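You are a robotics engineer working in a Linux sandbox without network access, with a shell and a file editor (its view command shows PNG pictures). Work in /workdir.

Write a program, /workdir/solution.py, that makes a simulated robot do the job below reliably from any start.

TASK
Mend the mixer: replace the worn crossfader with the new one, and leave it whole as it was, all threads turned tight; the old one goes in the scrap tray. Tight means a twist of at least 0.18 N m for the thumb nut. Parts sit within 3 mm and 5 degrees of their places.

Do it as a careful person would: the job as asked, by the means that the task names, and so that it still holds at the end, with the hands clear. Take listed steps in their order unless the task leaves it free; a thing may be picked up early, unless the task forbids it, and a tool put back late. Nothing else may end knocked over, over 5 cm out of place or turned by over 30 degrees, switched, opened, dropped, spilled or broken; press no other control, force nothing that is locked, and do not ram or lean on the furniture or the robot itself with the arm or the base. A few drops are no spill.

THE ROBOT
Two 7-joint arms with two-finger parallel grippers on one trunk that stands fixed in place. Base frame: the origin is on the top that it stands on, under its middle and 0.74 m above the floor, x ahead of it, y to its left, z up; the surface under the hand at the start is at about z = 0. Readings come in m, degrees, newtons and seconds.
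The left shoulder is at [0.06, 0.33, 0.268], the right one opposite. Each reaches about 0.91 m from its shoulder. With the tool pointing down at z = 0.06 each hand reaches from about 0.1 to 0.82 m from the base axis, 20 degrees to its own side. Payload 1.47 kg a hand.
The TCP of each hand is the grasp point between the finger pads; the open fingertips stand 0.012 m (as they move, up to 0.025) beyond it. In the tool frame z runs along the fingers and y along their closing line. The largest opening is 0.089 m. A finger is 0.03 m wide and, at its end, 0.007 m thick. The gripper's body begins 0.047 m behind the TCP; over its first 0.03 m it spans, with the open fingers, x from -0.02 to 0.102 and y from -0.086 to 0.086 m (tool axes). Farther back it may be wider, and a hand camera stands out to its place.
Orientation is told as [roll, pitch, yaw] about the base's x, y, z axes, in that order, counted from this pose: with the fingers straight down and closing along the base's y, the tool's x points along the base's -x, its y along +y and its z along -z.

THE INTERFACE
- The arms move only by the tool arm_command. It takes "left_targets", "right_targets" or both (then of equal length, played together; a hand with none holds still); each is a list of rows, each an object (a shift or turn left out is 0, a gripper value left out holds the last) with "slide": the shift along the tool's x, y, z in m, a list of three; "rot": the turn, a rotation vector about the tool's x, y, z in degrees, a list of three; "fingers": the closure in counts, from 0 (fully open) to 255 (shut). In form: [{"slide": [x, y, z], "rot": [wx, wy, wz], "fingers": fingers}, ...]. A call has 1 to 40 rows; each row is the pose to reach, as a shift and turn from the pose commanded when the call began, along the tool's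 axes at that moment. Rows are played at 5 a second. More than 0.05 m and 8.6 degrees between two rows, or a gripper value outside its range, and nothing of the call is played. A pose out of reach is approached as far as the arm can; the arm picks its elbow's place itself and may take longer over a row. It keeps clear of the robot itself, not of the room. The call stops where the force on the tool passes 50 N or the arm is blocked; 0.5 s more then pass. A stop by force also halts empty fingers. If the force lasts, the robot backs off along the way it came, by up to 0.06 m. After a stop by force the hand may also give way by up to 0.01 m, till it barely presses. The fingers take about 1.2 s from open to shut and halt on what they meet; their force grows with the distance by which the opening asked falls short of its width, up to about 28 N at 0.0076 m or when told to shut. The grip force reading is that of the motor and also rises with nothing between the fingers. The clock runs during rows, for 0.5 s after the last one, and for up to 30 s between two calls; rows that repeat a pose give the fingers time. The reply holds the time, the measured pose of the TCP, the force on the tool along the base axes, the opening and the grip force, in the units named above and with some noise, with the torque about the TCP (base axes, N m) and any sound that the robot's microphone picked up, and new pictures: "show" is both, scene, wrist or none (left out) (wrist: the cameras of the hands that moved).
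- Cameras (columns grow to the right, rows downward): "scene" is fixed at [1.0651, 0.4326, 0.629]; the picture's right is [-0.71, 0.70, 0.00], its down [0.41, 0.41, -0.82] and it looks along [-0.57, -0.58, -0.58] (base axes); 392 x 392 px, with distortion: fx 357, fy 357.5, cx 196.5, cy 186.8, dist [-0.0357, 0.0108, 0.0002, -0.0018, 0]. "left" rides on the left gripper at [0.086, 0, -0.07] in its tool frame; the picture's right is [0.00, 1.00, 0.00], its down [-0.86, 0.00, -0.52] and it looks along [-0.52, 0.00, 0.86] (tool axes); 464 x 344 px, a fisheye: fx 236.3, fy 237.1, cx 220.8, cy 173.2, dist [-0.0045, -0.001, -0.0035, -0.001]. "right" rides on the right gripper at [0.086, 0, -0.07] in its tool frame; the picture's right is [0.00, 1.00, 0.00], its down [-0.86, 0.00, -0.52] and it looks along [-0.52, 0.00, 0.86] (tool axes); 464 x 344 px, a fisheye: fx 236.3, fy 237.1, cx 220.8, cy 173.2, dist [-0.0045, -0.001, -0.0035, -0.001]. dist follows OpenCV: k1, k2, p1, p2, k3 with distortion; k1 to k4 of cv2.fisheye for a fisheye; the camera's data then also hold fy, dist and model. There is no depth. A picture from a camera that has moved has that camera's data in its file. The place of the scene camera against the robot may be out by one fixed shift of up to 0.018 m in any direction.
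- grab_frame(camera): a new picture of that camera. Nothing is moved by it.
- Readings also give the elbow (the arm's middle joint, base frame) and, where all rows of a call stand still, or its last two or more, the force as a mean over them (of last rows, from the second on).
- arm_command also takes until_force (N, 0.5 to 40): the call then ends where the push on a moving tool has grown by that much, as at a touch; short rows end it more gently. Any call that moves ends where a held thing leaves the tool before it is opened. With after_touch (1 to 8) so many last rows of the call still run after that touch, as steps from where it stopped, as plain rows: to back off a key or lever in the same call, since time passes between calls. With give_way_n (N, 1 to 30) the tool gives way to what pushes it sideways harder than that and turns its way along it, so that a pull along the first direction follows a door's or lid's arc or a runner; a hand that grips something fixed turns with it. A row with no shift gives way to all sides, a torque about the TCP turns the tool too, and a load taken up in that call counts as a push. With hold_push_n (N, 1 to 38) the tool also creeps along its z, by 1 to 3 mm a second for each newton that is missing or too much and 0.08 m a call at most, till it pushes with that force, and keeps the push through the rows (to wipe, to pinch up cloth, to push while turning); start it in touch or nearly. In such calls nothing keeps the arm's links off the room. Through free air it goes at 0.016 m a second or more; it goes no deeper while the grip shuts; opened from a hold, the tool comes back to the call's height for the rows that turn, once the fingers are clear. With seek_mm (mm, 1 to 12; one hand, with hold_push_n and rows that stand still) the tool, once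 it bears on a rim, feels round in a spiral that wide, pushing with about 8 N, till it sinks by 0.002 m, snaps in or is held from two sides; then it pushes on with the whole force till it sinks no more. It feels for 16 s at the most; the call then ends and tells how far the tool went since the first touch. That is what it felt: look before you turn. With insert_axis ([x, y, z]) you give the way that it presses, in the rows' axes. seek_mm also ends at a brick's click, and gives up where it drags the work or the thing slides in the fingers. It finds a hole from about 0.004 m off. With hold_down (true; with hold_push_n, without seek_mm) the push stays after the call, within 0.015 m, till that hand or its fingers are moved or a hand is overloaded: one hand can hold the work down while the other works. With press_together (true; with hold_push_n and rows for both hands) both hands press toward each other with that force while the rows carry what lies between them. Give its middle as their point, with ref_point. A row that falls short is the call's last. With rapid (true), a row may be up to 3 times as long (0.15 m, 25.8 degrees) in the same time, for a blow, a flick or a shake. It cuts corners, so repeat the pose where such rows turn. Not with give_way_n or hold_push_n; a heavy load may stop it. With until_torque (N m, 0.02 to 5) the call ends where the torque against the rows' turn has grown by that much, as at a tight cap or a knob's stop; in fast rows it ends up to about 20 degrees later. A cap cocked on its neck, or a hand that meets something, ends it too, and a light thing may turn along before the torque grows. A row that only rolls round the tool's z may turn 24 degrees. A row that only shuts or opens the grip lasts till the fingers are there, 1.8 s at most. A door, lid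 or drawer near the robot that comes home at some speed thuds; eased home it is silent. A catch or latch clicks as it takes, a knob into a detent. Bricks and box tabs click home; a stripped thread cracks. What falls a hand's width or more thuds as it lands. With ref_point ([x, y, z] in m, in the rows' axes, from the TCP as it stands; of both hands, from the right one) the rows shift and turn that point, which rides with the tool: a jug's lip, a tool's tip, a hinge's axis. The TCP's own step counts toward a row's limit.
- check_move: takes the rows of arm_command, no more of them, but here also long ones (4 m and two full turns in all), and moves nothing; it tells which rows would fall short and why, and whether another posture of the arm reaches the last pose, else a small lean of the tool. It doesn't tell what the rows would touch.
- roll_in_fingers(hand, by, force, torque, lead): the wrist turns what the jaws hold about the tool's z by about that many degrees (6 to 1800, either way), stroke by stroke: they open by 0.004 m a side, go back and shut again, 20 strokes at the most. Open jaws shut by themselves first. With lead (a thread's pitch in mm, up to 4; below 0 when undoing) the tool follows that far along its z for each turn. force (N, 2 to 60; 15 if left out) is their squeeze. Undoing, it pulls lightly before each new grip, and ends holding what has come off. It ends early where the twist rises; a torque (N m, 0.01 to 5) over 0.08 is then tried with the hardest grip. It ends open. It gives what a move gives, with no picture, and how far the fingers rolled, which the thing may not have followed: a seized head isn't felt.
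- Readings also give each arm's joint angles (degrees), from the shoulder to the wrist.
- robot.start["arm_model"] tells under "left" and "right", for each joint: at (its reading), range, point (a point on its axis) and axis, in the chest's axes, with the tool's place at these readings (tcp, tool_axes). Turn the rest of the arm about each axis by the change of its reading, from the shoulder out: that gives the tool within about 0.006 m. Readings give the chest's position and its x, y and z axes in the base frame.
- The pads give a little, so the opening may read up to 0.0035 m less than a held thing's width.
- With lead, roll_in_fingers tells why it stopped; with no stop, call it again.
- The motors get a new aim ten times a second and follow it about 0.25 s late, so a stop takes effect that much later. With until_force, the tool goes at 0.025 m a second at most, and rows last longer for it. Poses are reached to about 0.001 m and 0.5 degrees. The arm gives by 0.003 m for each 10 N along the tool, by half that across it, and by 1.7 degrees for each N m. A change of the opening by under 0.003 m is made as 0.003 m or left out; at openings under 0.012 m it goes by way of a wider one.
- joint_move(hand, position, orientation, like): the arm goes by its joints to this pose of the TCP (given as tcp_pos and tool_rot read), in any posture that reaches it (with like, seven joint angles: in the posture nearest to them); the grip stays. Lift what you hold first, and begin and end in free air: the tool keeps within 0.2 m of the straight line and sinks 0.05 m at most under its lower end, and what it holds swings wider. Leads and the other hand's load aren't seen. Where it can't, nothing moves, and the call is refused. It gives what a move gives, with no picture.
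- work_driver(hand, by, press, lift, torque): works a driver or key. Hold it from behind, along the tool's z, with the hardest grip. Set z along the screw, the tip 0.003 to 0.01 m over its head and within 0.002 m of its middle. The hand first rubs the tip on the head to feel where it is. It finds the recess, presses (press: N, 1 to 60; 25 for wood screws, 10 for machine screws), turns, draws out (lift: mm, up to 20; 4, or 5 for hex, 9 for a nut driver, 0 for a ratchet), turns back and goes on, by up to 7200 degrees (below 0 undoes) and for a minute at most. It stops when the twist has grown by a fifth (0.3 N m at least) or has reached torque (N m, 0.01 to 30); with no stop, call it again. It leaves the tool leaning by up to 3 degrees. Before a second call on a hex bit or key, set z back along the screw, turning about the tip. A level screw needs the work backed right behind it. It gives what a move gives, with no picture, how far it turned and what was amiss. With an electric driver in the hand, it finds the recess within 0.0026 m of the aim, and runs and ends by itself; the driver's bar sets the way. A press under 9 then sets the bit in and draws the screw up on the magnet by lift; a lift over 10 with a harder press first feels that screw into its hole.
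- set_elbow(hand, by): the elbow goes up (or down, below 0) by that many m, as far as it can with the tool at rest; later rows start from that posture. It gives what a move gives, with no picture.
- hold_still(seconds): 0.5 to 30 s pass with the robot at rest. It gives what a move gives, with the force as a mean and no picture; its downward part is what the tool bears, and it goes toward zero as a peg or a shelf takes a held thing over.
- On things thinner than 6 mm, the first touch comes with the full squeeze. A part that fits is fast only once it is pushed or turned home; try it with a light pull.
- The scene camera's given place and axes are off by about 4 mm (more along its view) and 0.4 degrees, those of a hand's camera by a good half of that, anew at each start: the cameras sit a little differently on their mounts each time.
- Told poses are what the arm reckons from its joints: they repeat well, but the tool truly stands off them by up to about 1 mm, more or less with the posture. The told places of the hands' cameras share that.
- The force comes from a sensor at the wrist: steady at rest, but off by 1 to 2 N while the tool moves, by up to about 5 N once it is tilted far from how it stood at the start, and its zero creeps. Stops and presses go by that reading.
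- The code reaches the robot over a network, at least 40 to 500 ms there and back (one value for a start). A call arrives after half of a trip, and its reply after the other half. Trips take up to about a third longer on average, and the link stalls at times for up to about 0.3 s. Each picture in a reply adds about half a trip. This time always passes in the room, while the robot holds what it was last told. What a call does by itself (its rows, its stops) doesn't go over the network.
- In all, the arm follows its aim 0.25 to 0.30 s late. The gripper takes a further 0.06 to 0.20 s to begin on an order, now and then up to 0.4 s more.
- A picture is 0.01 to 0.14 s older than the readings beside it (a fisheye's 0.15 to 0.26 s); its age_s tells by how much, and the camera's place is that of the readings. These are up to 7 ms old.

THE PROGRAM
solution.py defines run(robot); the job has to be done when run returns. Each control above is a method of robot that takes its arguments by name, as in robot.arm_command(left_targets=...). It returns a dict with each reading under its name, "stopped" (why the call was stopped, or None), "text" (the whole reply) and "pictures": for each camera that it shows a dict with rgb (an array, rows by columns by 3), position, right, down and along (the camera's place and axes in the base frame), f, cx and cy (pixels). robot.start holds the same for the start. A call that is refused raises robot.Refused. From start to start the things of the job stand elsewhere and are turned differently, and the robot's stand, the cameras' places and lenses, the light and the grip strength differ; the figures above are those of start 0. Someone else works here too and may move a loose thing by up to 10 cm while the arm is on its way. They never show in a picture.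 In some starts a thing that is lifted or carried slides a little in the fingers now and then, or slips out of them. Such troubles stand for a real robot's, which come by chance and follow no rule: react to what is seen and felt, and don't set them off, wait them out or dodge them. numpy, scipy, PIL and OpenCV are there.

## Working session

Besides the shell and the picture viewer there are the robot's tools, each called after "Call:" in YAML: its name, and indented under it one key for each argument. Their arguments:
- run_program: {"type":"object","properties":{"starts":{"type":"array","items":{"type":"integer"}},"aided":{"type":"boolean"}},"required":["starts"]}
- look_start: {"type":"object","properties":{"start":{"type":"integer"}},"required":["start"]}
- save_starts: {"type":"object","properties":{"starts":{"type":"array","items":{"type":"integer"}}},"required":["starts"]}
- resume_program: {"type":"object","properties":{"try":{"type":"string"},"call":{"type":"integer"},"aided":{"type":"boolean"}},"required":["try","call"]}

Start 0 reads:
time: 0.0
left_tcp_pos: [0.4158, 0.2031, 0.3198]
left_tool_rot: [0.0, 0.0, 0.0]
left_wrist_force: [-0.3, 0.0, 0.2]
left_ft_torque: [0.0, -0.04, 0.0]
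left_gripper_width: 0.0887
left_finger_force: 0.0
left_joint angles: [38.0, -20.5, -15.3, 121.5, -5.4, 78.5, -155.3]
left_elbow: [0.025, 0.3751, 0.56]
right_tcp_pos: [0.361, -0.1523, 0.3208]
right_tool_rot: [0.0, 0.0, -0.1]
right_wrist_force: [0.0, 0.1, 0.1]
right_ft_torque: [-0.01, -0.01, 0.0]
right_gripper_width: 0.0887
right_finger_force: 0.1
right_joint angles: [61.3, -28.2, -24.1, 125.7, -11.3, 80.5, -138.2]
right_elbow: [0.0332, -0.4249, 0.5488]
chest position: [0.0001, -0.0, 0.2679]
chest axes: [[1.0, 0.0004, 0.0], [-0.0004, 1.0, 0.0], [0.0, 0.0, 1.0]]
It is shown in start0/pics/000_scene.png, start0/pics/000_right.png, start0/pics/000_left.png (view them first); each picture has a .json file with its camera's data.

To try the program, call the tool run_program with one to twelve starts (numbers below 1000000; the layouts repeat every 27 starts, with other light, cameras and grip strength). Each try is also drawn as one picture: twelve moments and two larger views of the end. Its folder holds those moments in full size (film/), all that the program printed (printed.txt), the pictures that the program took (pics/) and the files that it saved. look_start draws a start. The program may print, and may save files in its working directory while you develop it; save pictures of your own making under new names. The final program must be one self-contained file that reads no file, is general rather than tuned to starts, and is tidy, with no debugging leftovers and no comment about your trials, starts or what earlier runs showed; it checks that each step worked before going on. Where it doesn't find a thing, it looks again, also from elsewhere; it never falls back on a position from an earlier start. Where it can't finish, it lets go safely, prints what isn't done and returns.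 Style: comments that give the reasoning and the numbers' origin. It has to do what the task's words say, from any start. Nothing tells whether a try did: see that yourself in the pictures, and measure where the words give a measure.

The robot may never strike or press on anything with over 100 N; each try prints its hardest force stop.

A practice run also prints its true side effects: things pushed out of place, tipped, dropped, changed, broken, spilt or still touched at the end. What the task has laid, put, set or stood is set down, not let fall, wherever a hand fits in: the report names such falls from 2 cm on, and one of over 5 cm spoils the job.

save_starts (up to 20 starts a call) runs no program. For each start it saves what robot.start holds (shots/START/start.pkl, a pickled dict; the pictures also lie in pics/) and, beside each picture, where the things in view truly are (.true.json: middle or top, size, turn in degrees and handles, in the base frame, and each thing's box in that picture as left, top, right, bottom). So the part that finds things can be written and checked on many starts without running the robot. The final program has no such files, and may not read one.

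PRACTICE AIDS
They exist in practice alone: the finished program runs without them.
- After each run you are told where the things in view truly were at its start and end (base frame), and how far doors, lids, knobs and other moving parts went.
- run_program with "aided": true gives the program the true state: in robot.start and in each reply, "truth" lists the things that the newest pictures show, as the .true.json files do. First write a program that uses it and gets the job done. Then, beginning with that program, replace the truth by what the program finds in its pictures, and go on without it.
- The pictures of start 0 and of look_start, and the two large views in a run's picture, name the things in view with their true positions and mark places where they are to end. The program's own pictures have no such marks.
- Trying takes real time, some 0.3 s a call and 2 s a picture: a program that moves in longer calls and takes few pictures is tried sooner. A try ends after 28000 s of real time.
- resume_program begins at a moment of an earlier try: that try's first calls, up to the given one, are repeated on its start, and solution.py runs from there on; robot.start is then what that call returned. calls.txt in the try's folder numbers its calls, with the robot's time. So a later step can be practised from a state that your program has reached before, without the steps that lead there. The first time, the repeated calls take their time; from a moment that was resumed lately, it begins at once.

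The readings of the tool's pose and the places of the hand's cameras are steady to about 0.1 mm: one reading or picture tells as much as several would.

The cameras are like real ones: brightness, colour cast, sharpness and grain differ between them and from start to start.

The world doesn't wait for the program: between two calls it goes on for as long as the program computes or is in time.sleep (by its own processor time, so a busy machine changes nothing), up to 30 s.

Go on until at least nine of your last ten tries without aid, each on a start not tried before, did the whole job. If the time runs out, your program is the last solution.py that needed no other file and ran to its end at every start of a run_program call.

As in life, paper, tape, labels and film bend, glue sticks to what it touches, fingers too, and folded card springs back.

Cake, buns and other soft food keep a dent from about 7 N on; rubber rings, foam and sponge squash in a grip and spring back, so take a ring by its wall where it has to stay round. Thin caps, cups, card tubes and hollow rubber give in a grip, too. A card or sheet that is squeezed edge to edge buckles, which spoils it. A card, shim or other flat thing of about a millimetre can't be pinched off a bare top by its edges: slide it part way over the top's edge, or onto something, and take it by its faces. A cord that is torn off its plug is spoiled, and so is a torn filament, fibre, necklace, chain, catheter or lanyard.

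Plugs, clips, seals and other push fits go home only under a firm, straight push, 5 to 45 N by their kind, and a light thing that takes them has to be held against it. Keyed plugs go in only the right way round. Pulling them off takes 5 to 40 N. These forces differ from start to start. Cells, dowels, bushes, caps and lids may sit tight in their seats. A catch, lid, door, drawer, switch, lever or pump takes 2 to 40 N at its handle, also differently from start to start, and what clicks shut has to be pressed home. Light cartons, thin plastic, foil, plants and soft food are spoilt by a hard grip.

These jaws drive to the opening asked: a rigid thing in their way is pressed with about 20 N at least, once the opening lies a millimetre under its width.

```bash
cd /workdir; ls -laR . | head -50; cat start0/pics/*.json; nproc; free -g; python3 -c "import cv2, scipy, numpy; print(cv2.__version__, scipy.__version__, numpy.__version__)"
```

```text
.:
total 16
drwxr-xr-x  4 agent agent 4096 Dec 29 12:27 .
drwxr-xr-x 22 root  root  4096 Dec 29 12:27 ..
drwxr-xr-x  2 agent agent 4096 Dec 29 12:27 pics
drwxr-xr-x  3 agent agent 4096 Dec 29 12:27 start0

./pics:
total 8
drwxr-xr-x 2 agent agent 4096 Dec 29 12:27 .
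drwxr-xr-x 4 agent agent 4096 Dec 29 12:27 ..

./start0:
total 12
drwxr-xr-x 3 agent agent 4096 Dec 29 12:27 .
drwxr-xr-x 4 agent agent 4096 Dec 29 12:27 ..
drwxr-xr-x 2 agent agent 4096 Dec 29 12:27 pics

./start0/pics:
total 728
drwxr-xr-x 2 agent agent   4096 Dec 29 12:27 .
drwxr-xr-x 3 agent agent   4096 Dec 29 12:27 ..
-rw-r--r-- 1 agent agent    272 Jan  1  1970 000_left.json
-rw-r--r-- 1 agent agent 213299 Jan  1  1970 000_left.png
-rw-r--r-- 1 agent agent    273 Jan  1  1970 000_right.json
-rw-r--r-- 1 agent agent 244662 Jan  1  1970 000_right.png
-rw-r--r-- 1 agent agent    276 Jan  1  1970 000_scene.json
-rw-r--r-- 1 agent agent 260784 Jan  1  1970 000_scene.png
{"position": [0.3297, 0.2029, 0.3907], "right": [-0.0006, 1.0, 0.0006], "down": [0.8554, 0.0002, 0.5179], "along": [0.5179, 0.0009, -0.8554], "f": 236.3, "cx": 220.8, "cy": 173.2, "fy": 237.1, "dist": [-0.0045, -0.001, -0.0035, -0.001], "model": "fisheye", "age_s": 0.227}{"position": [0.2754, -0.1534, 0.3911], "right": [0.0003, 1.0, -0.0004], "down": [0.855, -0.0001, 0.5186], "along": [0.5186, -0.0005, -0.855], "f": 236.3, "cx": 220.8, "cy": 173.2, "fy": 237.1, "dist": [-0.0045, -0.001, -0.0035, -0.001], "model": "fisheye", "age_s": 0.252}{"position": [1.0651, 0.4326, 0.629], "right": [-0.7114, 0.7028, 0.0], "down": [0.4071, 0.4121, -0.8151], "along": [-0.5728, -0.5799, -0.5793], "f": 357.0, "cx": 196.5, "cy": 186.8, "fy": 357.5, "dist": [-0.0357, 0.0108, 0.0002, -0.0018, 0], "model": "radial", "age_s": 0.048}2
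               total        used        free      shared  buff/cache   available
Mem:               3           0           3           0           0           3
Swap:              0           0           0
4.12.0 1.16.1 2.3.5
```

View /workdir/start0/pics/000_scene.png

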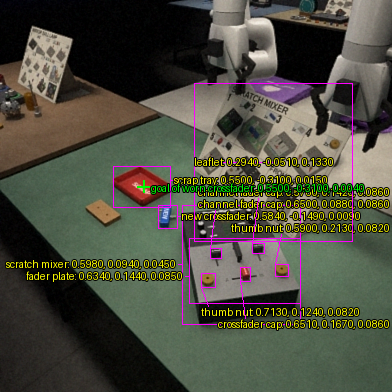

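View /workdir/start0/pics/000_right.png

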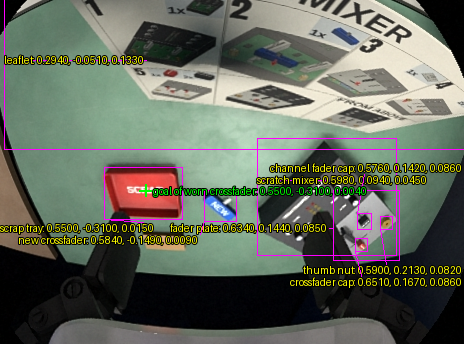

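View /workdir/start0/pics/000_left.png

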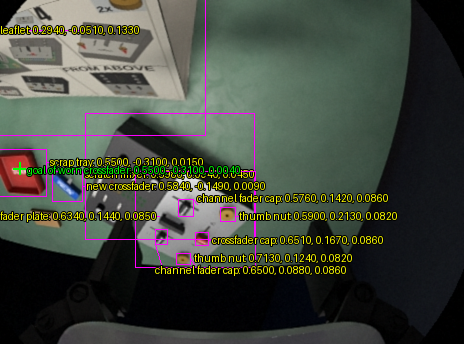

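Call:
save_starts:
  starts: [0,1,2,3,4,5,6,7,8,9,10,11,12,13,14,15,16,17,18,19]

```text
shots/0: start.pkl, pics/000_scene.true.json, pics/000_right.true.json, pics/000_left.true.json
shots/1: start.pkl, pics/000_scene.true.json, pics/000_right.true.json, pics/000_left.true.json
shots/2: start.pkl, pics/000_scene.true.json, pics/000_right.true.json, pics/000_left.true.json
shots/3: start.pkl, pics/000_scene.true.json, pics/000_right.true.json, pics/000_left.true.json
shots/4: start.pkl, pics/000_scene.true.json, pics/000_right.true.json, pics/000_left.true.json
shots/5: start.pkl, pics/000_scene.true.json, pics/000_right.true.json, pics/000_left.true.json
shots/6: start.pkl, pics/000_scene.true.json, pics/000_right.true.json, pics/000_left.true.json
shots/7: start.pkl, pics/000_scene.true.json, pics/000_right.true.json, pics/000_left.true.json
shots/8: start.pkl, pics/000_scene.true.json, pics/000_right.true.json, pics/000_left.true.json
shots/9: start.pkl, pics/000_scene.true.json, pics/000_right.true.json, pics/000_left.true.json
shots/10: start.pkl, pics/000_scene.true.json, pics/000_right.true.json, pics/000_left.true.json
shots/11: start.pkl, pics/000_scene.true.json, pics/000_right.true.json, pics/000_left.true.json
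shots/12: start.pkl, pics/000_scene.true.json, pics/000_right.true.json, pics/000_left.true.json
shots/13: start.pkl, pics/000_scene.true.json, pics/000_right.true.json, pics/000_left.true.json
shots/14: start.pkl, pics/000_scene.true.json, pics/000_right.true.json, pics/000_left.true.json
shots/15: start.pkl, pics/000_scene.true.json, pics/000_right.true.json, pics/000_left.true.json
shots/16: start.pkl, pics/000_scene.true.json, pics/000_right.true.json, pics/000_left.true.json
shots/17: start.pkl, pics/000_scene.true.json, pics/000_right.true.json, pics/000_left.true.json
shots/18: start.pkl, pics/000_scene.true.json, pics/000_right.true.json, pics/000_left.true.json
shots/19: start.pkl, pics/000_scene.true.json, pics/000_right.true.json, pics/000_left.true.json
```

Call:
save_starts:
  starts: [20,21,22,23,24,25,26]

```text
shots/20: start.pkl, pics/000_scene.true.json, pics/000_right.true.json, pics/000_left.true.json
shots/21: start.pkl, pics/000_scene.true.json, pics/000_right.true.json, pics/000_left.true.json
shots/22: start.pkl, pics/000_scene.true.json, pics/000_right.true.json, pics/000_left.true.json
shots/23: start.pkl, pics/000_scene.true.json, pics/000_right.true.json, pics/000_left.true.json
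shots/24: start.pkl, pics/000_scene.true.json, pics/000_right.true.json, pics/000_left.true.json
shots/25: start.pkl, pics/000_scene.true.json, pics/000_right.true.json, pics/000_left.true.json
shots/26: start.pkl, pics/000_scene.true.json, pics/000_right.true.json, pics/000_left.true.json
```

```bash
cd /workdir; ls -la shots/0 shots/0/pics; cat shots/0/pics/000_scene.true.json; echo; python3 -c "
import pickle
s=pickle.load(open('shots/0/start.pkl','rb'))
for k,v in s.items():
    if k=='pictures':
        for c,p in v.items(): print(c,{a:(b if a!='rgb' else b.shape) for a,b in p.items()})
    else: print(k,':',v)
"
```

```text
shots/0:
total 1404
drwxr-xr-x  3 agent agent    4096 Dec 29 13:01 .
drwxr-xr-x 29 agent agent    4096 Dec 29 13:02 ..
drwxr-xr-x  2 agent agent    4096 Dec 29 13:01 pics
-rw-r--r--  1 agent agent 1423671 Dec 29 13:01 start.pkl

shots/0/pics:
total 724
drwxr-xr-x 2 agent agent   4096 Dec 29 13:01 .
drwxr-xr-x 3 agent agent   4096 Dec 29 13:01 ..
-rw-r--r-- 1 agent agent    272 Jan  1  1970 000_left.json
-rw-r--r-- 1 agent agent 205764 Jan  1  1970 000_left.png
-rw-r--r-- 1 agent agent   1825 Jan  1  1970 000_left.true.json
-rw-r--r-- 1 agent agent    273 Jan  1  1970 000_right.json
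-rw-r--r-- 1 agent agent 236983 Jan  1  1970 000_right.png
-rw-r--r-- 1 agent agent   1770 Jan  1  1970 000_right.true.json
-rw-r--r-- 1 agent agent    276 Jan  1  1970 000_scene.json
-rw-r--r-- 1 agent agent 259115 Jan  1  1970 000_scene.png
-rw-r--r-- 1 agent agent   1829 Jan  1  1970 000_scene.true.json
{"time_s": 0.0, "things": [{"name": "scratch mixer", "centre": [0.598, 0.094, 0.045], "size": [0.2, 0.27, 0.09], "yaw": 144.0, "tilt": 0, "foot_top_z": [0.0, 0.09], "box": [182, 205, 300, 324]}, {"name": "fader plate", "centre": [0.634, 0.144, 0.085], "size": [0.2, 0.146, 0.027], "yaw": 144.0, "tilt": 0, "foot_top_z": [0.072, 0.099], "box": [189, 238, 300, 303]}, {"name": "new crossfader", "centre": [0.584, -0.149, 0.009], "size": [0.076, 0.018, 0.047], "yaw": -137.0, "tilt": 90, "foot_top_z": [0.0, 0.018], "box": [158, 205, 177, 228]}, {"name": "thumb nut", "centre": [0.713, 0.124, 0.082], "size": [0.026, 0.026, 0.015], "yaw": 144.0, "tilt": 0, "foot_top_z": [0.075, 0.09], "box": [201, 273, 215, 287]}, {"name": "thumb nut", "centre": [0.59, 0.213, 0.082], "size": [0.026, 0.026, 0.015], "yaw": 144.0, "tilt": 0, "foot_top_z": [0.075, 0.09], "box": [275, 264, 288, 276]}, {"name": "channel fader cap", "centre": [0.65, 0.088, 0.086], "size": [0.022, 0.014, 0.017], "yaw": 144.0, "tilt": 0, "foot_top_z": [0.078, 0.095], "box": [210, 248, 221, 258]}, {"name": "channel fader cap", "centre": [0.576, 0.142, 0.086], "size": [0.022, 0.014, 0.017], "yaw": 144.0, "tilt": 0, "foot_top_z": [0.078, 0.095], "box": [252, 243, 264, 253]}, {"name": "crossfader cap", "centre": [0.651, 0.167, 0.086], "size": [0.014, 0.022, 0.017], "yaw": 144.0, "tilt": 0, "foot_top_z": [0.078, 0.095], "box": [240, 267, 250, 281]}, {"name": "scrap", "top": [0.55, -0.31, 0.004], "size": [0.144, 0.104], "yaw":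 90.0}, {"name": "leaflet", "centre": [0.294, -0.051, 0.133], "size": [0.42, 0.193, 0.265], "yaw": 83.0, "tilt": 0, "foot_top_z": [0.0, 0.265], "box": [194, 83, 352, 241]}, {"name": "scrap tray", "centre": [0.55, -0.31, 0.015], "size": [0.15, 0.11, 0.03], "yaw": 90.0, "tilt": 0, "foot_top_z": [0.0, 0.03], "box": [113, 166, 170, 207]}]}
stopped : None
text : time: 0.0
left_tcp_pos: [0.4158, 0.2031, 0.3198]
left_tool_rot: [0.0, 0.0, 0.0]
left_wrist_force: [-0.3, 0.0, 0.2]
left_ft_torque: [0.0, -0.04, 0.0]
left_gripper_width: 0.0887
left_finger_force: 0.0
left_joint angles: [38.0, -20.5, -15.3, 121.5, -5.4, 78.5, -155.3]
left_elbow: [0.025, 0.3751, 0.56]
right_tcp_pos: [0.361, -0.1523, 0.3208]
right_tool_rot: [0.0, 0.0, -0.1]
right_wrist_force: [0.0, 0.1, 0.1]
right_ft_torque: [-0.01, -0.01, 0.0]
right_gripper_width: 0.0887
right_finger_force: 0.1
right_joint angles: [61.3, -28.2, -24.1, 125.7, -11.3, 80.5, -138.2]
right_elbow: [0.0332, -0.4249, 0.5488]
chest position: [0.0001, -0.0, 0.2679]
chest axes: [[1.0, 0.0004, 0.0], [-0.0004, 1.0, 0.0], [0.0, 0.0, 1.0]]
time : 0.0
left_tcp_pos : [0.4158, 0.2031, 0.3198]
left_tool_rot : [0.0, 0.0, 0.0]
left_wrist_force : [-0.3, 0.0, 0.2]
left_ft_torque : [0.0, -0.04, 0.0]
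left_gripper_width : 0.0887
left_finger_force : 0.0
left_joint angles : [38.0, -20.5, -15.3, 121.5, -5.4, 78.5, -155.3]
left_elbow : [0.025, 0.3751, 0.56]
right_tcp_pos : [0.361, -0.1523, 0.3208]
right_tool_rot : [0.0, 0.0, -0.1]
right_wrist_force : [0.0, 0.1, 0.1]
right_ft_torque : [-0.01, -0.01, 0.0]
right_gripper_width : 0.0887
right_finger_force : 0.1
right_joint angles : [61.3, -28.2, -24.1, 125.7, -11.3, 80.5, -138.2]
right_elbow : [0.0332, -0.4249, 0.5488]
chest position : [0.0001, -0.0, 0.2679]
chest axes : [[1.0, 0.0004, 0.0], [-0.0004, 1.0, 0.0], [0.0, 0.0, 1.0]]
scene {'position': array([1.0651, 0.4326, 0.629 ]), 'right': array([-0.7114,  0.7028,  0.    ]), 'down': array([ 0.4071,  0.4121, -0.8151]), 'along': array([-0.5728, -0.5799, -0.5793]), 'f': 357.0, 'cx': 196.5, 'cy': 186.8, 'fy': 357.5, 'dist': array([-0.0357,  0.0108,  0.0002, -0.0018,  0.    ]), 'model': 'radial', 'age_s': 0.048, 'rgb': (392, 392, 3)}
right {'position': array([ 0.2754, -0.1534,  0.3911]), 'right': array([ 3.e-04,  1.e+00, -4.e-04]), 'down': array([ 8.550e-01, -1.000e-04,  5.186e-01]), 'along': array([ 5.186e-01, -5.000e-04, -8.550e-01]), 'f': 236.3, 'cx': 220.8, 'cy': 173.2, 'fy': 237.1, 'dist': array([-0.0045, -0.001 , -0.0035, -0.001 ]), 'model': 'fisheye', 'age_s': 0.252, 'rgb': (344, 464, 3)}
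left {'position': array([0.3297, 0.2029, 0.3907]), 'right': array([-6.e-04,  1.e+00,  6.e-04]), 'down': array([8.554e-01, 2.000e-04, 5.179e-01]), 'along': array([ 0.5179,  0.0009, -0.8554]), 'f': 236.3, 'cx': 220.8, 'cy': 173.2, 'fy': 237.1, 'dist': array([-0.0045, -0.001 , -0.0035, -0.001 ]), 'model': 'fisheye', 'age_s': 0.227, 'rgb': (344, 464, 3)}
arm_model : {'left': {'at': [38.01, -20.53, -15.3, 121.51, -5.44, 78.45, -155.27], 'range': [[-175.0, 175.0], [-116.0, 118.0], [-175.0, 175.0], [-3.0, 181.0], [-175.0, 175.0], [-95.0, 178.0], [-175.0, 175.0]], 'point': [[0.06, 0.33, 0.0], [0.06, 0.33, 0.0], [-0.021, 0.3933, 0.2744], [0.0249, 0.375, 0.2922], [0.3468, 0.2348, 0.2989], [0.3468, 0.2348, 0.2989], [0.4158, 0.203, 0.2019]], 'axis': [[0.0, 0.0, -1.0], [0.6159, 0.7879, 0.0], [0.2763, -0.216, -0.9365], [0.3993, 0.9121, -0.0926], [-0.8897, 0.4099, 0.201], [0.4185, 0.9082, 0.0002], [0.0006, -0.0006, 1.0]], 'slides': [False, False, False, False, False, False, False], 'tcp': [0.4157, 0.2031, 0.0521], 'tool_axes': [[-1.0, 0.0003, 0.0006], [0.0003, 1.0, 0.0006], [-0.0006, 0.0006, -1.0]]}, 'right': {'at': [61.31, -28.23, -24.06, 125.74, -11.29, 80.55, -138.2], 'range': [[-175.0, 175.0], [-116.0, 118.0], [-175.0, 175.0], [-3.0, 181.0], [-175.0, 175.0], [-95.0, 178.0], [-175.0, 175.0]], 'point': [[0.06, -0.33, 0.0], [0.06, -0.33, 0.0], [-0.0065, -0.4516, 0.2582], [0.0325, -0.4248, 0.2809], [0.3041, -0.203, 0.2997], [0.3041, -0.203, 0.2997], [0.3609, -0.1524, 0.2027]], 'axis': [[0.0, 0.0, 1.0], [-0.8773, 0.48, 0.0], [-0.2271, -0.415, 0.881], [-0.6287, 0.7534, 0.1929], [0.7364, 0.6564, -0.164], [-0.6655, 0.7464, -0.0003], [0.0004, 0.0, -1.0]], 'slides': [False, False, False, False, False, False, False], 'tcp': [0.3609, -0.1524, 0.0529], 'tool_axes': [[-1.0, 0.0014, -0.0004], [0.0014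, 1.0, 0.0], [0.0004, 0.0, -1.0]]}}
```

```bash
cd /workdir; mkdir -p v; python3 -c "
from PIL import Image
ims=[Image.open(f'shots/{i}/pics/000_scene.png') for i in range(27)]
for k in range(3):
    W=Image.new('RGB',(392*3,392*3))
    for i in range(9): W.paste(ims[k*9+i],((i%3)*392,(i//3)*392))
    W.save(f'v/scenes{k}.png')
for c in ['scene','left','right']:
    im=Image.open(f'shots/0/pics/000_{c}.png'); im.resize((im.width*3,im.height*3),Image.LANCZOS).save(f'v/s0_{c}.png')
"
```

```text
(no output)
```

View /workdir/v/s0_scene.png

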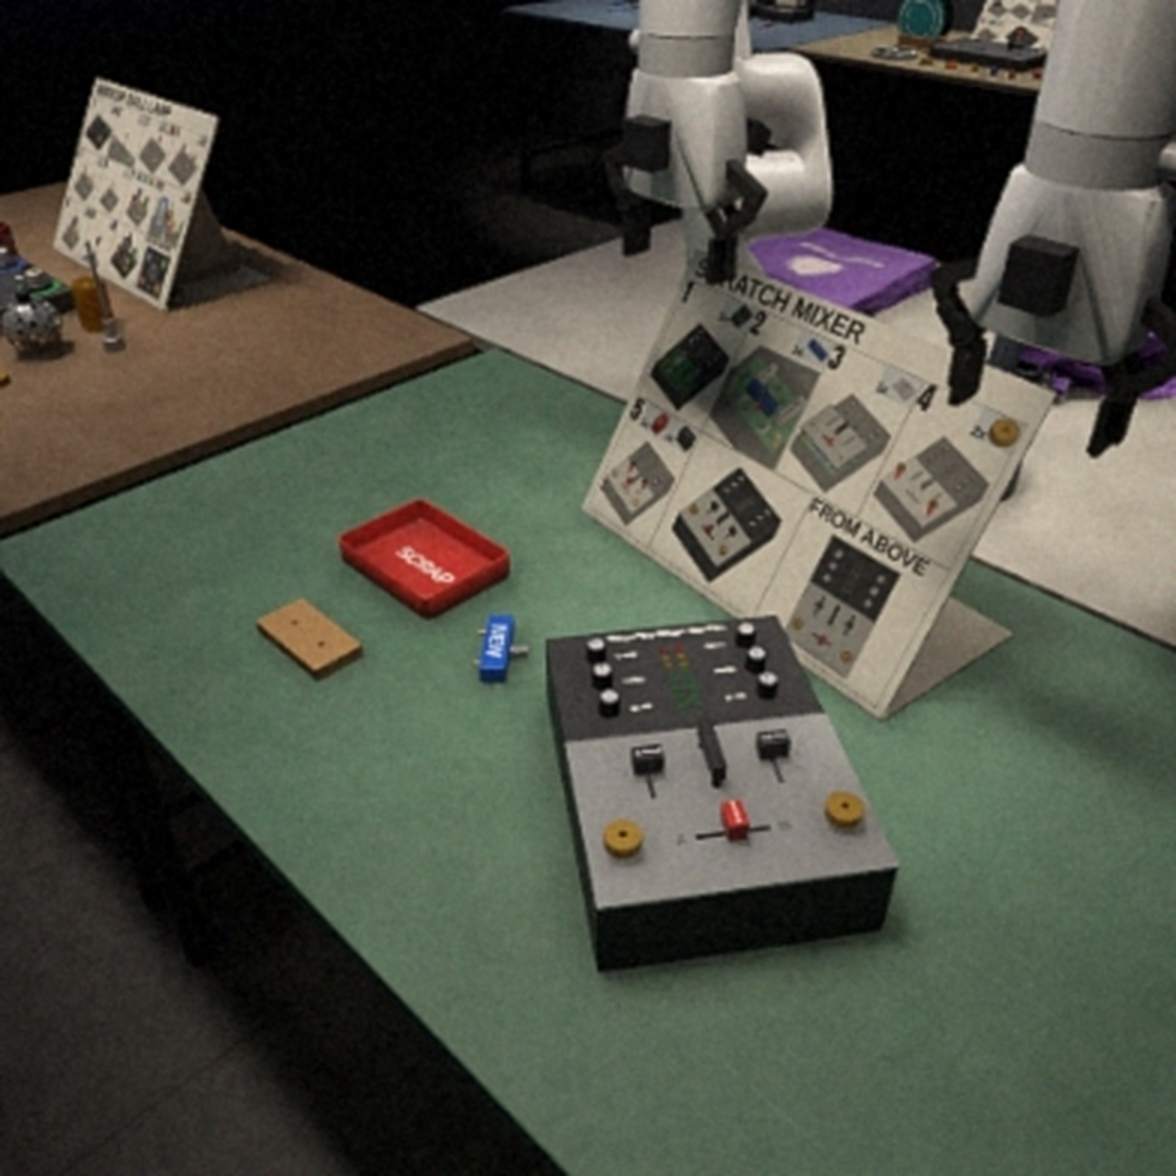

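View /workdir/v/s0_right.png

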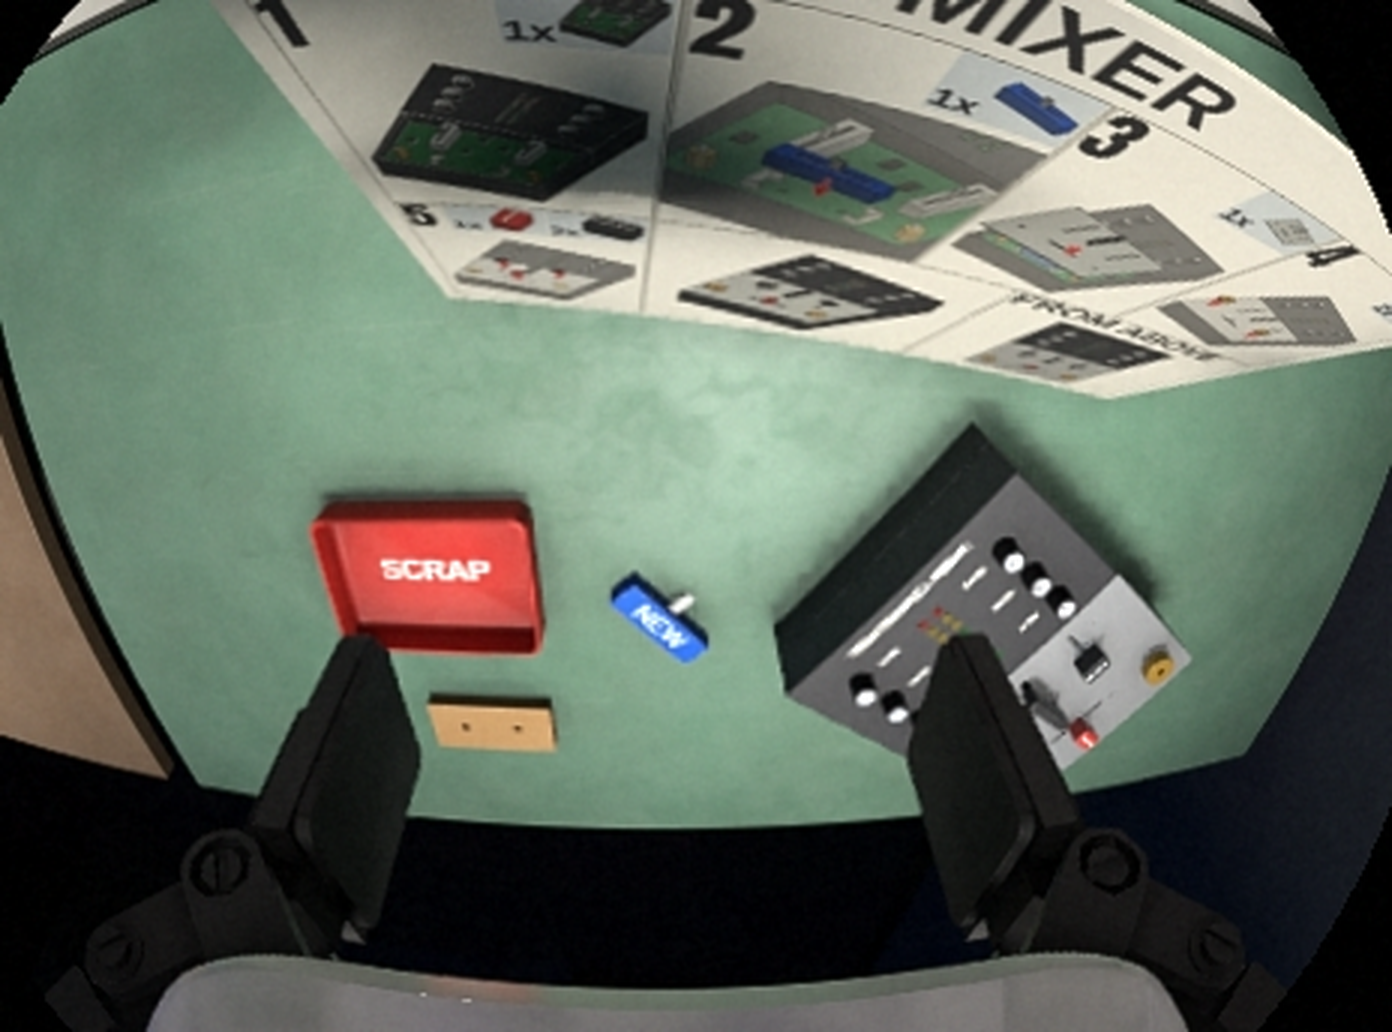

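View /workdir/v/scenes0.png

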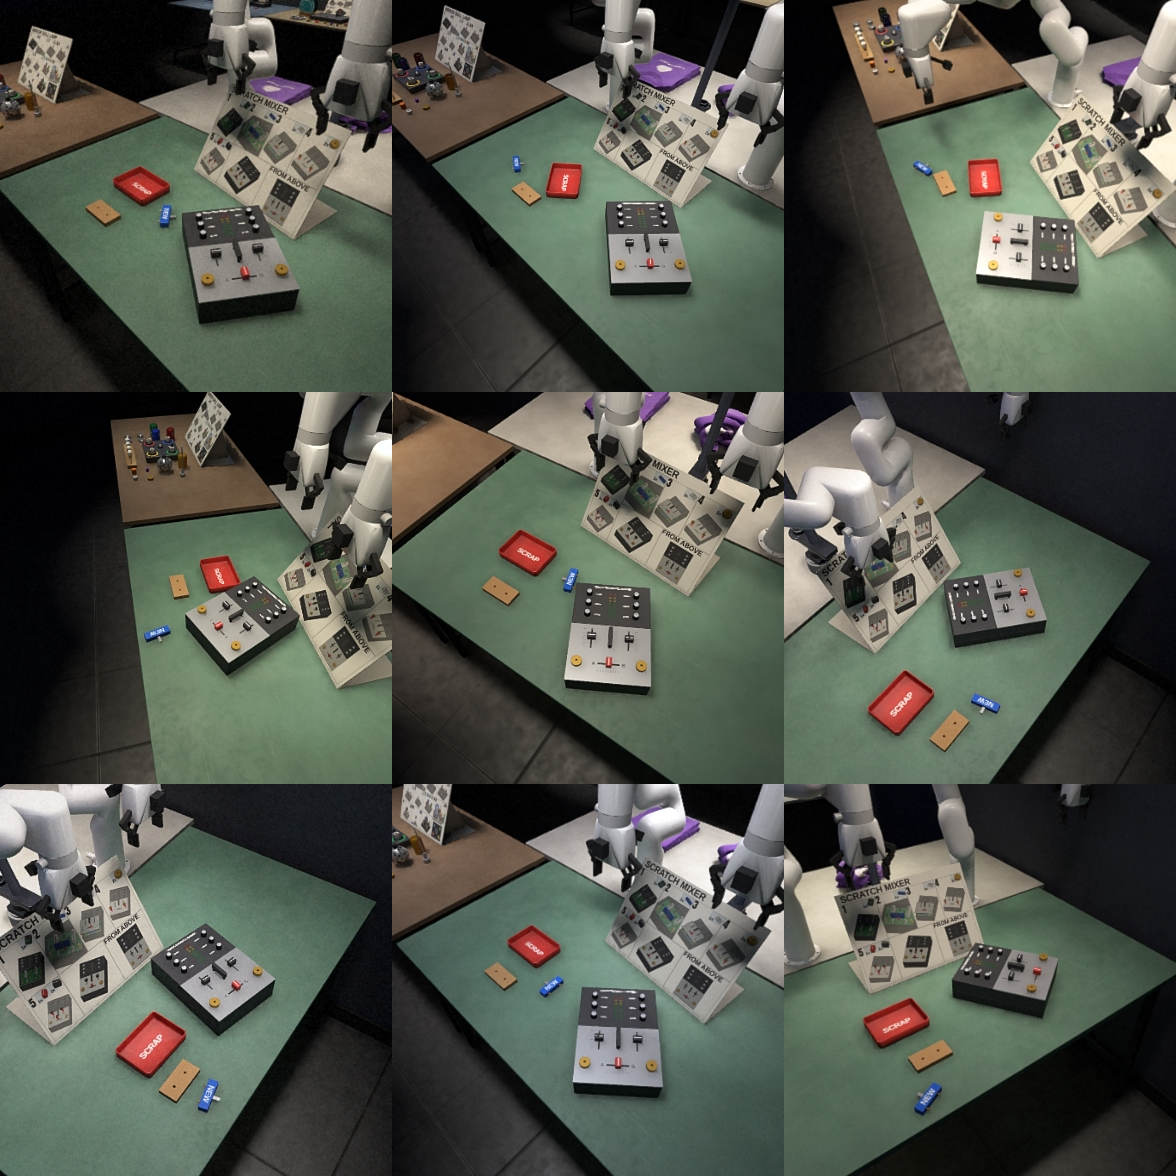

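View /workdir/v/scenes1.png

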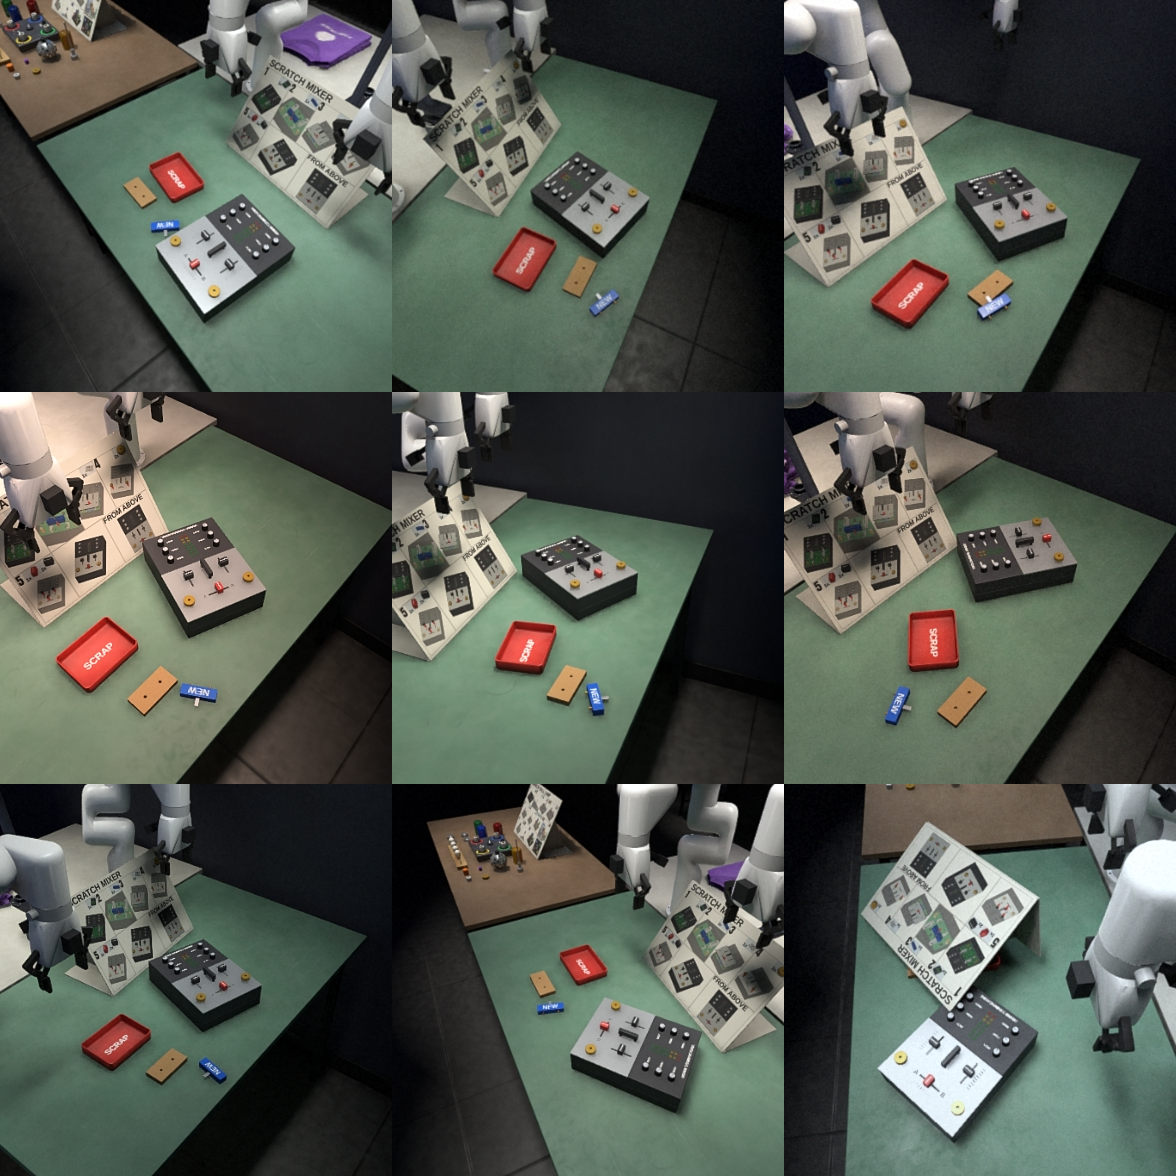

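View /workdir/v/scenes2.png

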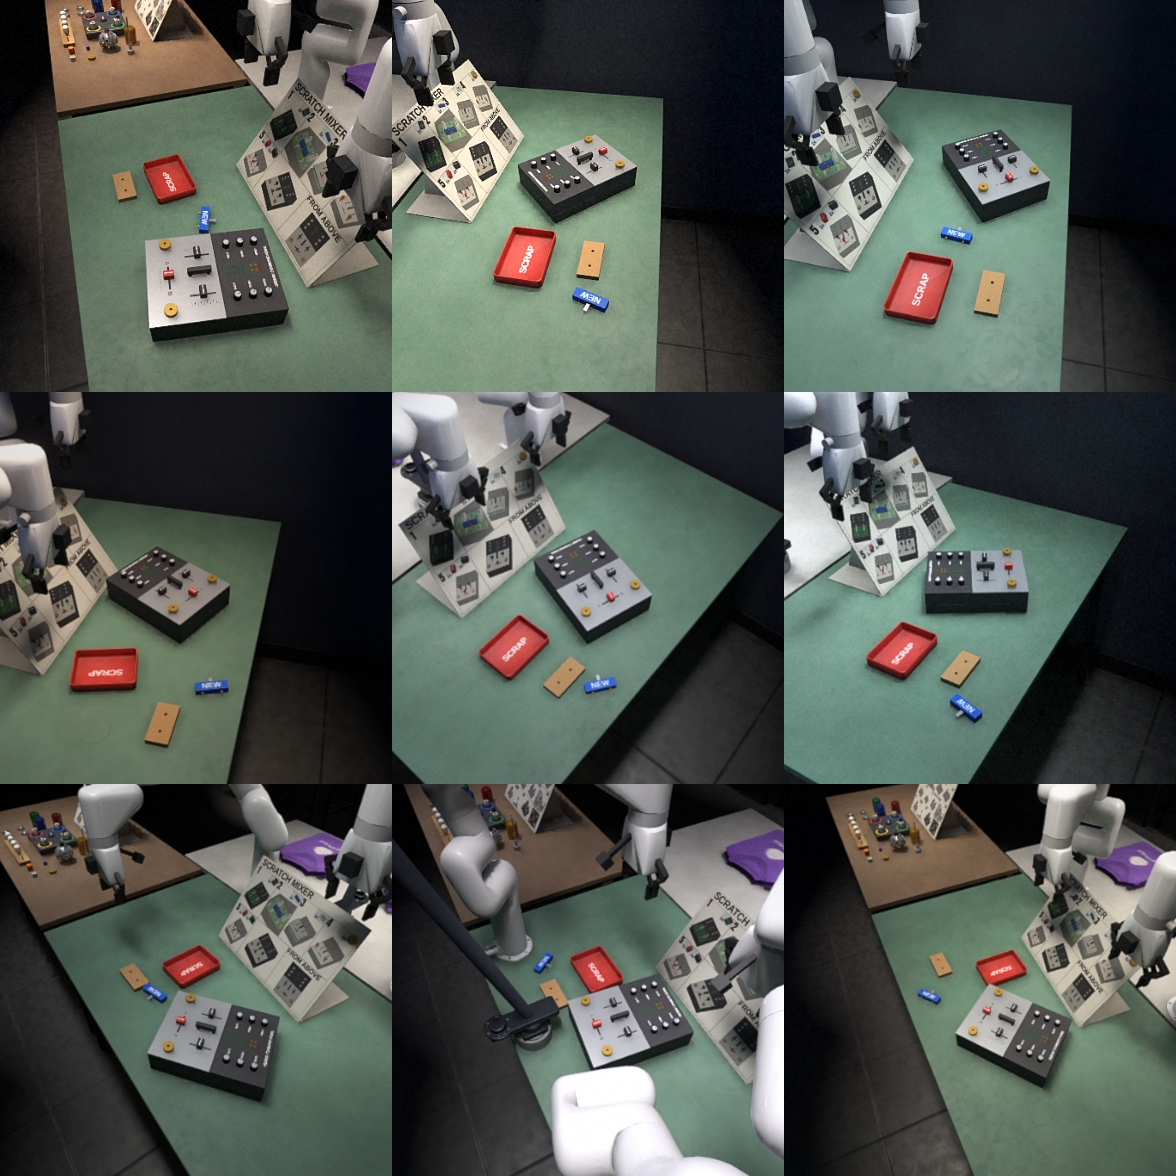

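```bash
cd /workdir; cat > v/lay.py <<'E'
import json,pickle,glob,numpy as np
for i in range(27):
    s=pickle.load(open(f'shots/{i}/start.pkl','rb'))
    T={}
    for c in ['scene','left','right']:
        for t in json.load(open(f'shots/{i}/pics/000_{c}.true.json'))['things']:
            T.setdefault(t['name'],{})[tuple(t.get('centre',t.get('top')))]=t
    m=list(T['scratch mixer'].values())[0]
    a=np.radians(m['yaw']); R=np.array([[np.cos(a),-np.sin(a)],[np.sin(a),np.cos(a)]])
    loc=lambda c: np.round(R.T@(np.array(c[:2])-m['centre'][:2])*1000).astype(int).tolist()
    g=lambda n: [(t['centre'],t['yaw']) for t in T[n].values()][0]
    print(i,'mix',g('scratch mixer'),'new',g('new crossfader'),'tray',g('scrap tray'),'leaf',g('leaflet'))
    print('    caps',[loc(c) for c in T['channel fader cap']],[loc(c) for c in T['crossfader cap']],'nuts',[loc(c) for c in T['thumb nut']],'L',s['left_tcp_pos'],s['left_tool_rot'],'R',s['right_tcp_pos'],s['right_tool_rot'], s['chest position'], set(T)-{'scratch mixer','new crossfader','scrap tray','leaflet','channel fader cap','crossfader cap','thumb nut','fader plate','scrap'})
E
python3 v/lay.py
```

```text
0 mix ([0.598, 0.094, 0.045], 144.0) new ([0.584, -0.149, 0.009], -137.0) tray ([0.55, -0.31, 0.015], 90.0) leaf ([0.294, -0.051, 0.133], 83.0)
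    caps [[-46, -26], [46, -26]] [[0, -90]] nuts [[-75, -92], [76, -92]] L [0.4158, 0.2031, 0.3198] [0.0, 0.0, 0.0] R [0.361, -0.1523, 0.3208] [0.0, 0.0, -0.1] [0.0001, -0.0, 0.2679] set()
1 mix ([0.601, 0.231, 0.045], 136.0) new ([0.629, -0.334, 0.009], -121.0) tray ([0.569, -0.14, 0.015], 41.0) leaf ([0.274, 0.012, 0.133], 88.0)
    caps [[-46, -25], [46, -26]] [[-1, -90]] nuts [[-77, -92], [75, -93]] L [0.3564, 0.2953, 0.3353] [0.0, 0.0, 0.0] R [0.3792, -0.096, 0.3134] [0.0, 0.1, 0.1] [-0.0, 0.0, 0.268] set()
2 mix ([0.574, 0.269, 0.045], 59.0) new ([0.745, -0.188, 0.009], -63.0) tray ([0.565, -0.05, 0.015], 70.0) leaf ([0.284, 0.155, 0.133], 89.0)
    caps [[-46, -26], [46, -26]] [[1, -91]] nuts [[-75, -92], [76, -92]] L [0.3171, 0.2301, 0.3737] [-0.1, 0.0, 0.0] R [0.6652, -0.3305, 0.2163] [0.0, 0.0, -0.1] [0.0002, -0.0001, 0.2681] {'packing block'}
3 mix ([0.549, 0.025, 0.045], 112.0) new ([0.799, -0.005, 0.009], -168.0) tray ([0.55, -0.21, 0.015], 90.0) leaf ([0.262, 0.063, 0.133], 89.0)
    caps [[-46, -27], [46, -26]] [[0, -91]] nuts [[-75, -93], [76, -92]] L [0.3674, 0.1349, 0.3178] [0.0, 0.0, 0.0] R [0.3758, -0.1096, 0.3639] [0.0, 0.1, 0.0] [0.0001, -0.0001, 0.2681] set()
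4 mix ([0.658, 0.056, 0.045], 119.0) new ([0.557, -0.147, 0.009], 18.0) tray ([0.55, -0.31, 0.015], 90.0) leaf ([0.288, -0.024, 0.133], 83.0)
    caps [[-46, -26], [45, -25]] [[-1, -90]] nuts [[-77, -91], [75, -92]] L [0.3525, 0.1705, 0.3488] [0.0, 0.0, 0.0] R [0.3746, -0.1151, 0.2964] [0.0, 0.0, 0.0] [0.0, -0.0001, 0.2682] set()
5 mix ([0.567, 0.179, 0.045], 139.0) new ([0.73, -0.079, 0.009], 12.0) tray ([0.55, -0.21, 0.015], 90.0) leaf ([0.276, 0.063, 0.133], 93.0)
    caps [[-46, -26], [46, -26]] [[0, -90]] nuts [[-77, -92], [76, -92]] L [0.2943, 0.6543, 0.2812] [-0.1, 0.0, 0.0] R [0.3841, -0.0764, 0.3245] [0.0, 0.0, 0.0] [0.0001, -0.0001, 0.2682] set()
6 mix ([0.605, 0.097, 0.045], 75.0) new ([0.783, -0.184, 0.009], 103.0) tray ([0.587, -0.15, 0.015], 87.0) leaf ([0.306, -0.067, 0.133], 85.0)
    caps [[-46, -26], [46, -26]] [[0, -90]] nuts [[-76, -92], [76, -91]] L [0.3481, 0.1786, 0.3515] [-0.2, 0.1, 0.0] R [0.3725, -0.1198, 0.3257] [0.0, 0.0, 0.1] [0.0, 0.0001, 0.268] set()
7 mix ([0.63, 0.02, 0.045], 131.0) new ([0.62, -0.251, 0.009], 1.0) tray ([0.55, -0.41, 0.015], 90.0) leaf ([0.293, -0.045, 0.133], 83.0)
    caps [[-46, -25], [46, -26]] [[-1, -89]] nuts [[-77, -91], [75, -92]] L [0.3757, 0.1098, 0.3531] [0.0, 0.0, 0.1] R [0.4136, -0.2074, 0.3046] [0.0, -0.1, 0.0] [0.0001, -0.0, 0.268] set()
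8 mix ([0.595, 0.133, 0.045], 126.0) new ([0.802, -0.258, 0.009], -64.0) tray ([0.55, -0.21, 0.015], 90.0) leaf ([0.294, -0.008, 0.133], 89.0)
    caps [[-47, -25], [45, -27]] [[-1, -90]] nuts [[-77, -91], [75, -93]] L [0.3262, 0.6279, 0.3539] [-0.1, 0.2, 0.0] R [0.362, -0.1491, 0.3468] [0.1, -0.1, 0.0] [0.0002, -0.0, 0.2679] set()
9 mix ([0.648, 0.122, 0.045], 87.0) new ([0.712, -0.044, 0.009], 147.0) tray ([0.586, -0.167, 0.015], 84.0) leaf ([0.273, 0.018, 0.133], 90.0)
    caps [[-46, -26], [46, -26]] [[1, -90]] nuts [[-75, -92], [76, -92]] L [0.4391, 0.2524, 0.314] [0.0, 0.0, 0.0] R [0.4395, -0.1456, 0.297] [0.0, 0.0, 0.0] [-0.0001, -0.0002, 0.2682] {'packing block'}
10 mix ([0.63, -0.087, 0.045], 75.0) new ([0.78, -0.324, 0.009], -116.0) tray ([0.55, -0.31, 0.015], 90.0) leaf ([0.3, -0.024, 0.133], 93.0)
    caps [[-46, -26], [45, -26]] [[-1, -90]] nuts [[-77, -91], [75, -93]] L [0.3756, 0.1107, 0.3113] [0.1, 0.0, 0.0] R [0.3238, -0.2202, 0.3741] [0.0, 0.0, 0.1] [0.0, 0.0, 0.268] set()
11 mix ([0.609, 0.136, 0.045], 57.0) new ([0.724, -0.145, 0.013], -114.0) tray ([0.55, -0.21, 0.015], 90.0) leaf ([0.295, -0.074, 0.133], 84.0)
    caps [[-46, -26], [47, -26]] [[1, -90]] nuts [[-75, -93], [77, -92]] L [0.3322, 0.6241, 0.3325] [0.1, 0.0, 0.2] R [0.3753, -0.1116, 0.3063] [0.0, 0.0, 0.0] [-0.0001, 0.0, 0.268] {'packing block'}
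12 mix ([0.586, 0.098, 0.045], 67.0) new ([0.78, -0.136, 0.009], 30.0) tray ([0.55, -0.21, 0.015], 90.0) leaf ([0.304, -0.035, 0.133], 89.0)
    caps [[-46, -26], [46, -25]] [[0, -90]] nuts [[-75, -93], [77, -91]] L [0.358, 0.1575, 0.3286] [0.1, 0.1, 0.1] R [0.4352, -0.1577, 0.282] [0.0, 0.0, 0.1] [0.0003, 0.0001, 0.268] {'packing block'}
13 mix ([0.568, 0.185, 0.045], 59.0) new ([0.776, -0.206, 0.009], 122.0) tray ([0.566, -0.117, 0.015], 102.0) leaf ([0.28, -0.024, 0.133], 90.0)
    caps [[-46, -25], [46, -25]] [[0, -90]] nuts [[-75, -92], [77, -91]] L [0.3331, 0.207, 0.3535] [0.0, 0.0, 0.0] R [0.3867, -0.0662, 0.3369] [0.0, 0.0, -0.1] [-0.0002, 0.0, 0.268] set()
14 mix ([0.553, 0.207, 0.045], 143.0) new ([0.607, -0.276, 0.009], 113.0) tray ([0.551, -0.115, 0.015], -46.0) leaf ([0.272, -0.02, 0.133], 88.0)
    caps [[-47, -26], [46, -26]] [[0, -90]] nuts [[-75, -93], [76, -91]] L [0.3907, 0.2475, 0.355] [0.0, 0.0, 0.0] R [0.3866, -0.064, 0.3094] [0.0, 0.0, 0.0] [0.0001, 0.0, 0.268] set()
15 mix ([0.598, 0.094, 0.045], 73.0) new ([0.797, -0.139, 0.009], -12.0) tray ([0.55, -0.21, 0.015], 90.0) leaf ([0.297, 0.121, 0.133], 94.0)
    caps [[-45, -26], [47, -26]] [[0, -90]] nuts [[-75, -92], [76, -92]] L [0.4157, 0.2015, 0.3104] [0.0, 0.0, -0.1] R [0.5499, -0.3301, 0.3103] [0.0, -0.1, -0.1] [-0.0001, -0.0001, 0.2681] {'packing block'}
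16 mix ([0.576, 0.169, 0.045], 38.0) new ([0.712, -0.086, 0.009], -17.0) tray ([0.55, -0.21, 0.015], 90.0) leaf ([0.261, 0.049, 0.133], 88.0)
    caps [[-46, -26], [46, -26]] [[1, -90]] nuts [[-76, -92], [76, -91]] L [0.347, 0.1829, 0.3486] [0.0, -0.1, -0.1] R [0.4453, -0.1266, 0.2893] [0.0, 0.0, 0.0] [0.0001, -0.0001, 0.2679] {'packing block'}Traceback (most recent call last):
  File "/workdir/v/lay.py", line 12, in <module>
    print(i,'mix',g('scratch mixer'),'new',g('new crossfader'),'tray',g('scrap tray'),'leaf',g('leaflet'))
                                           ~^^^^^^^^^^^^^^^^^^
  File "/workdir/v/lay.py", line 11, in <lambda>
    g=lambda n: [(t['centre'],t['yaw']) for t in T[n].values()][0]
                                                 ~^^^
KeyError: 'new crossfader'
```

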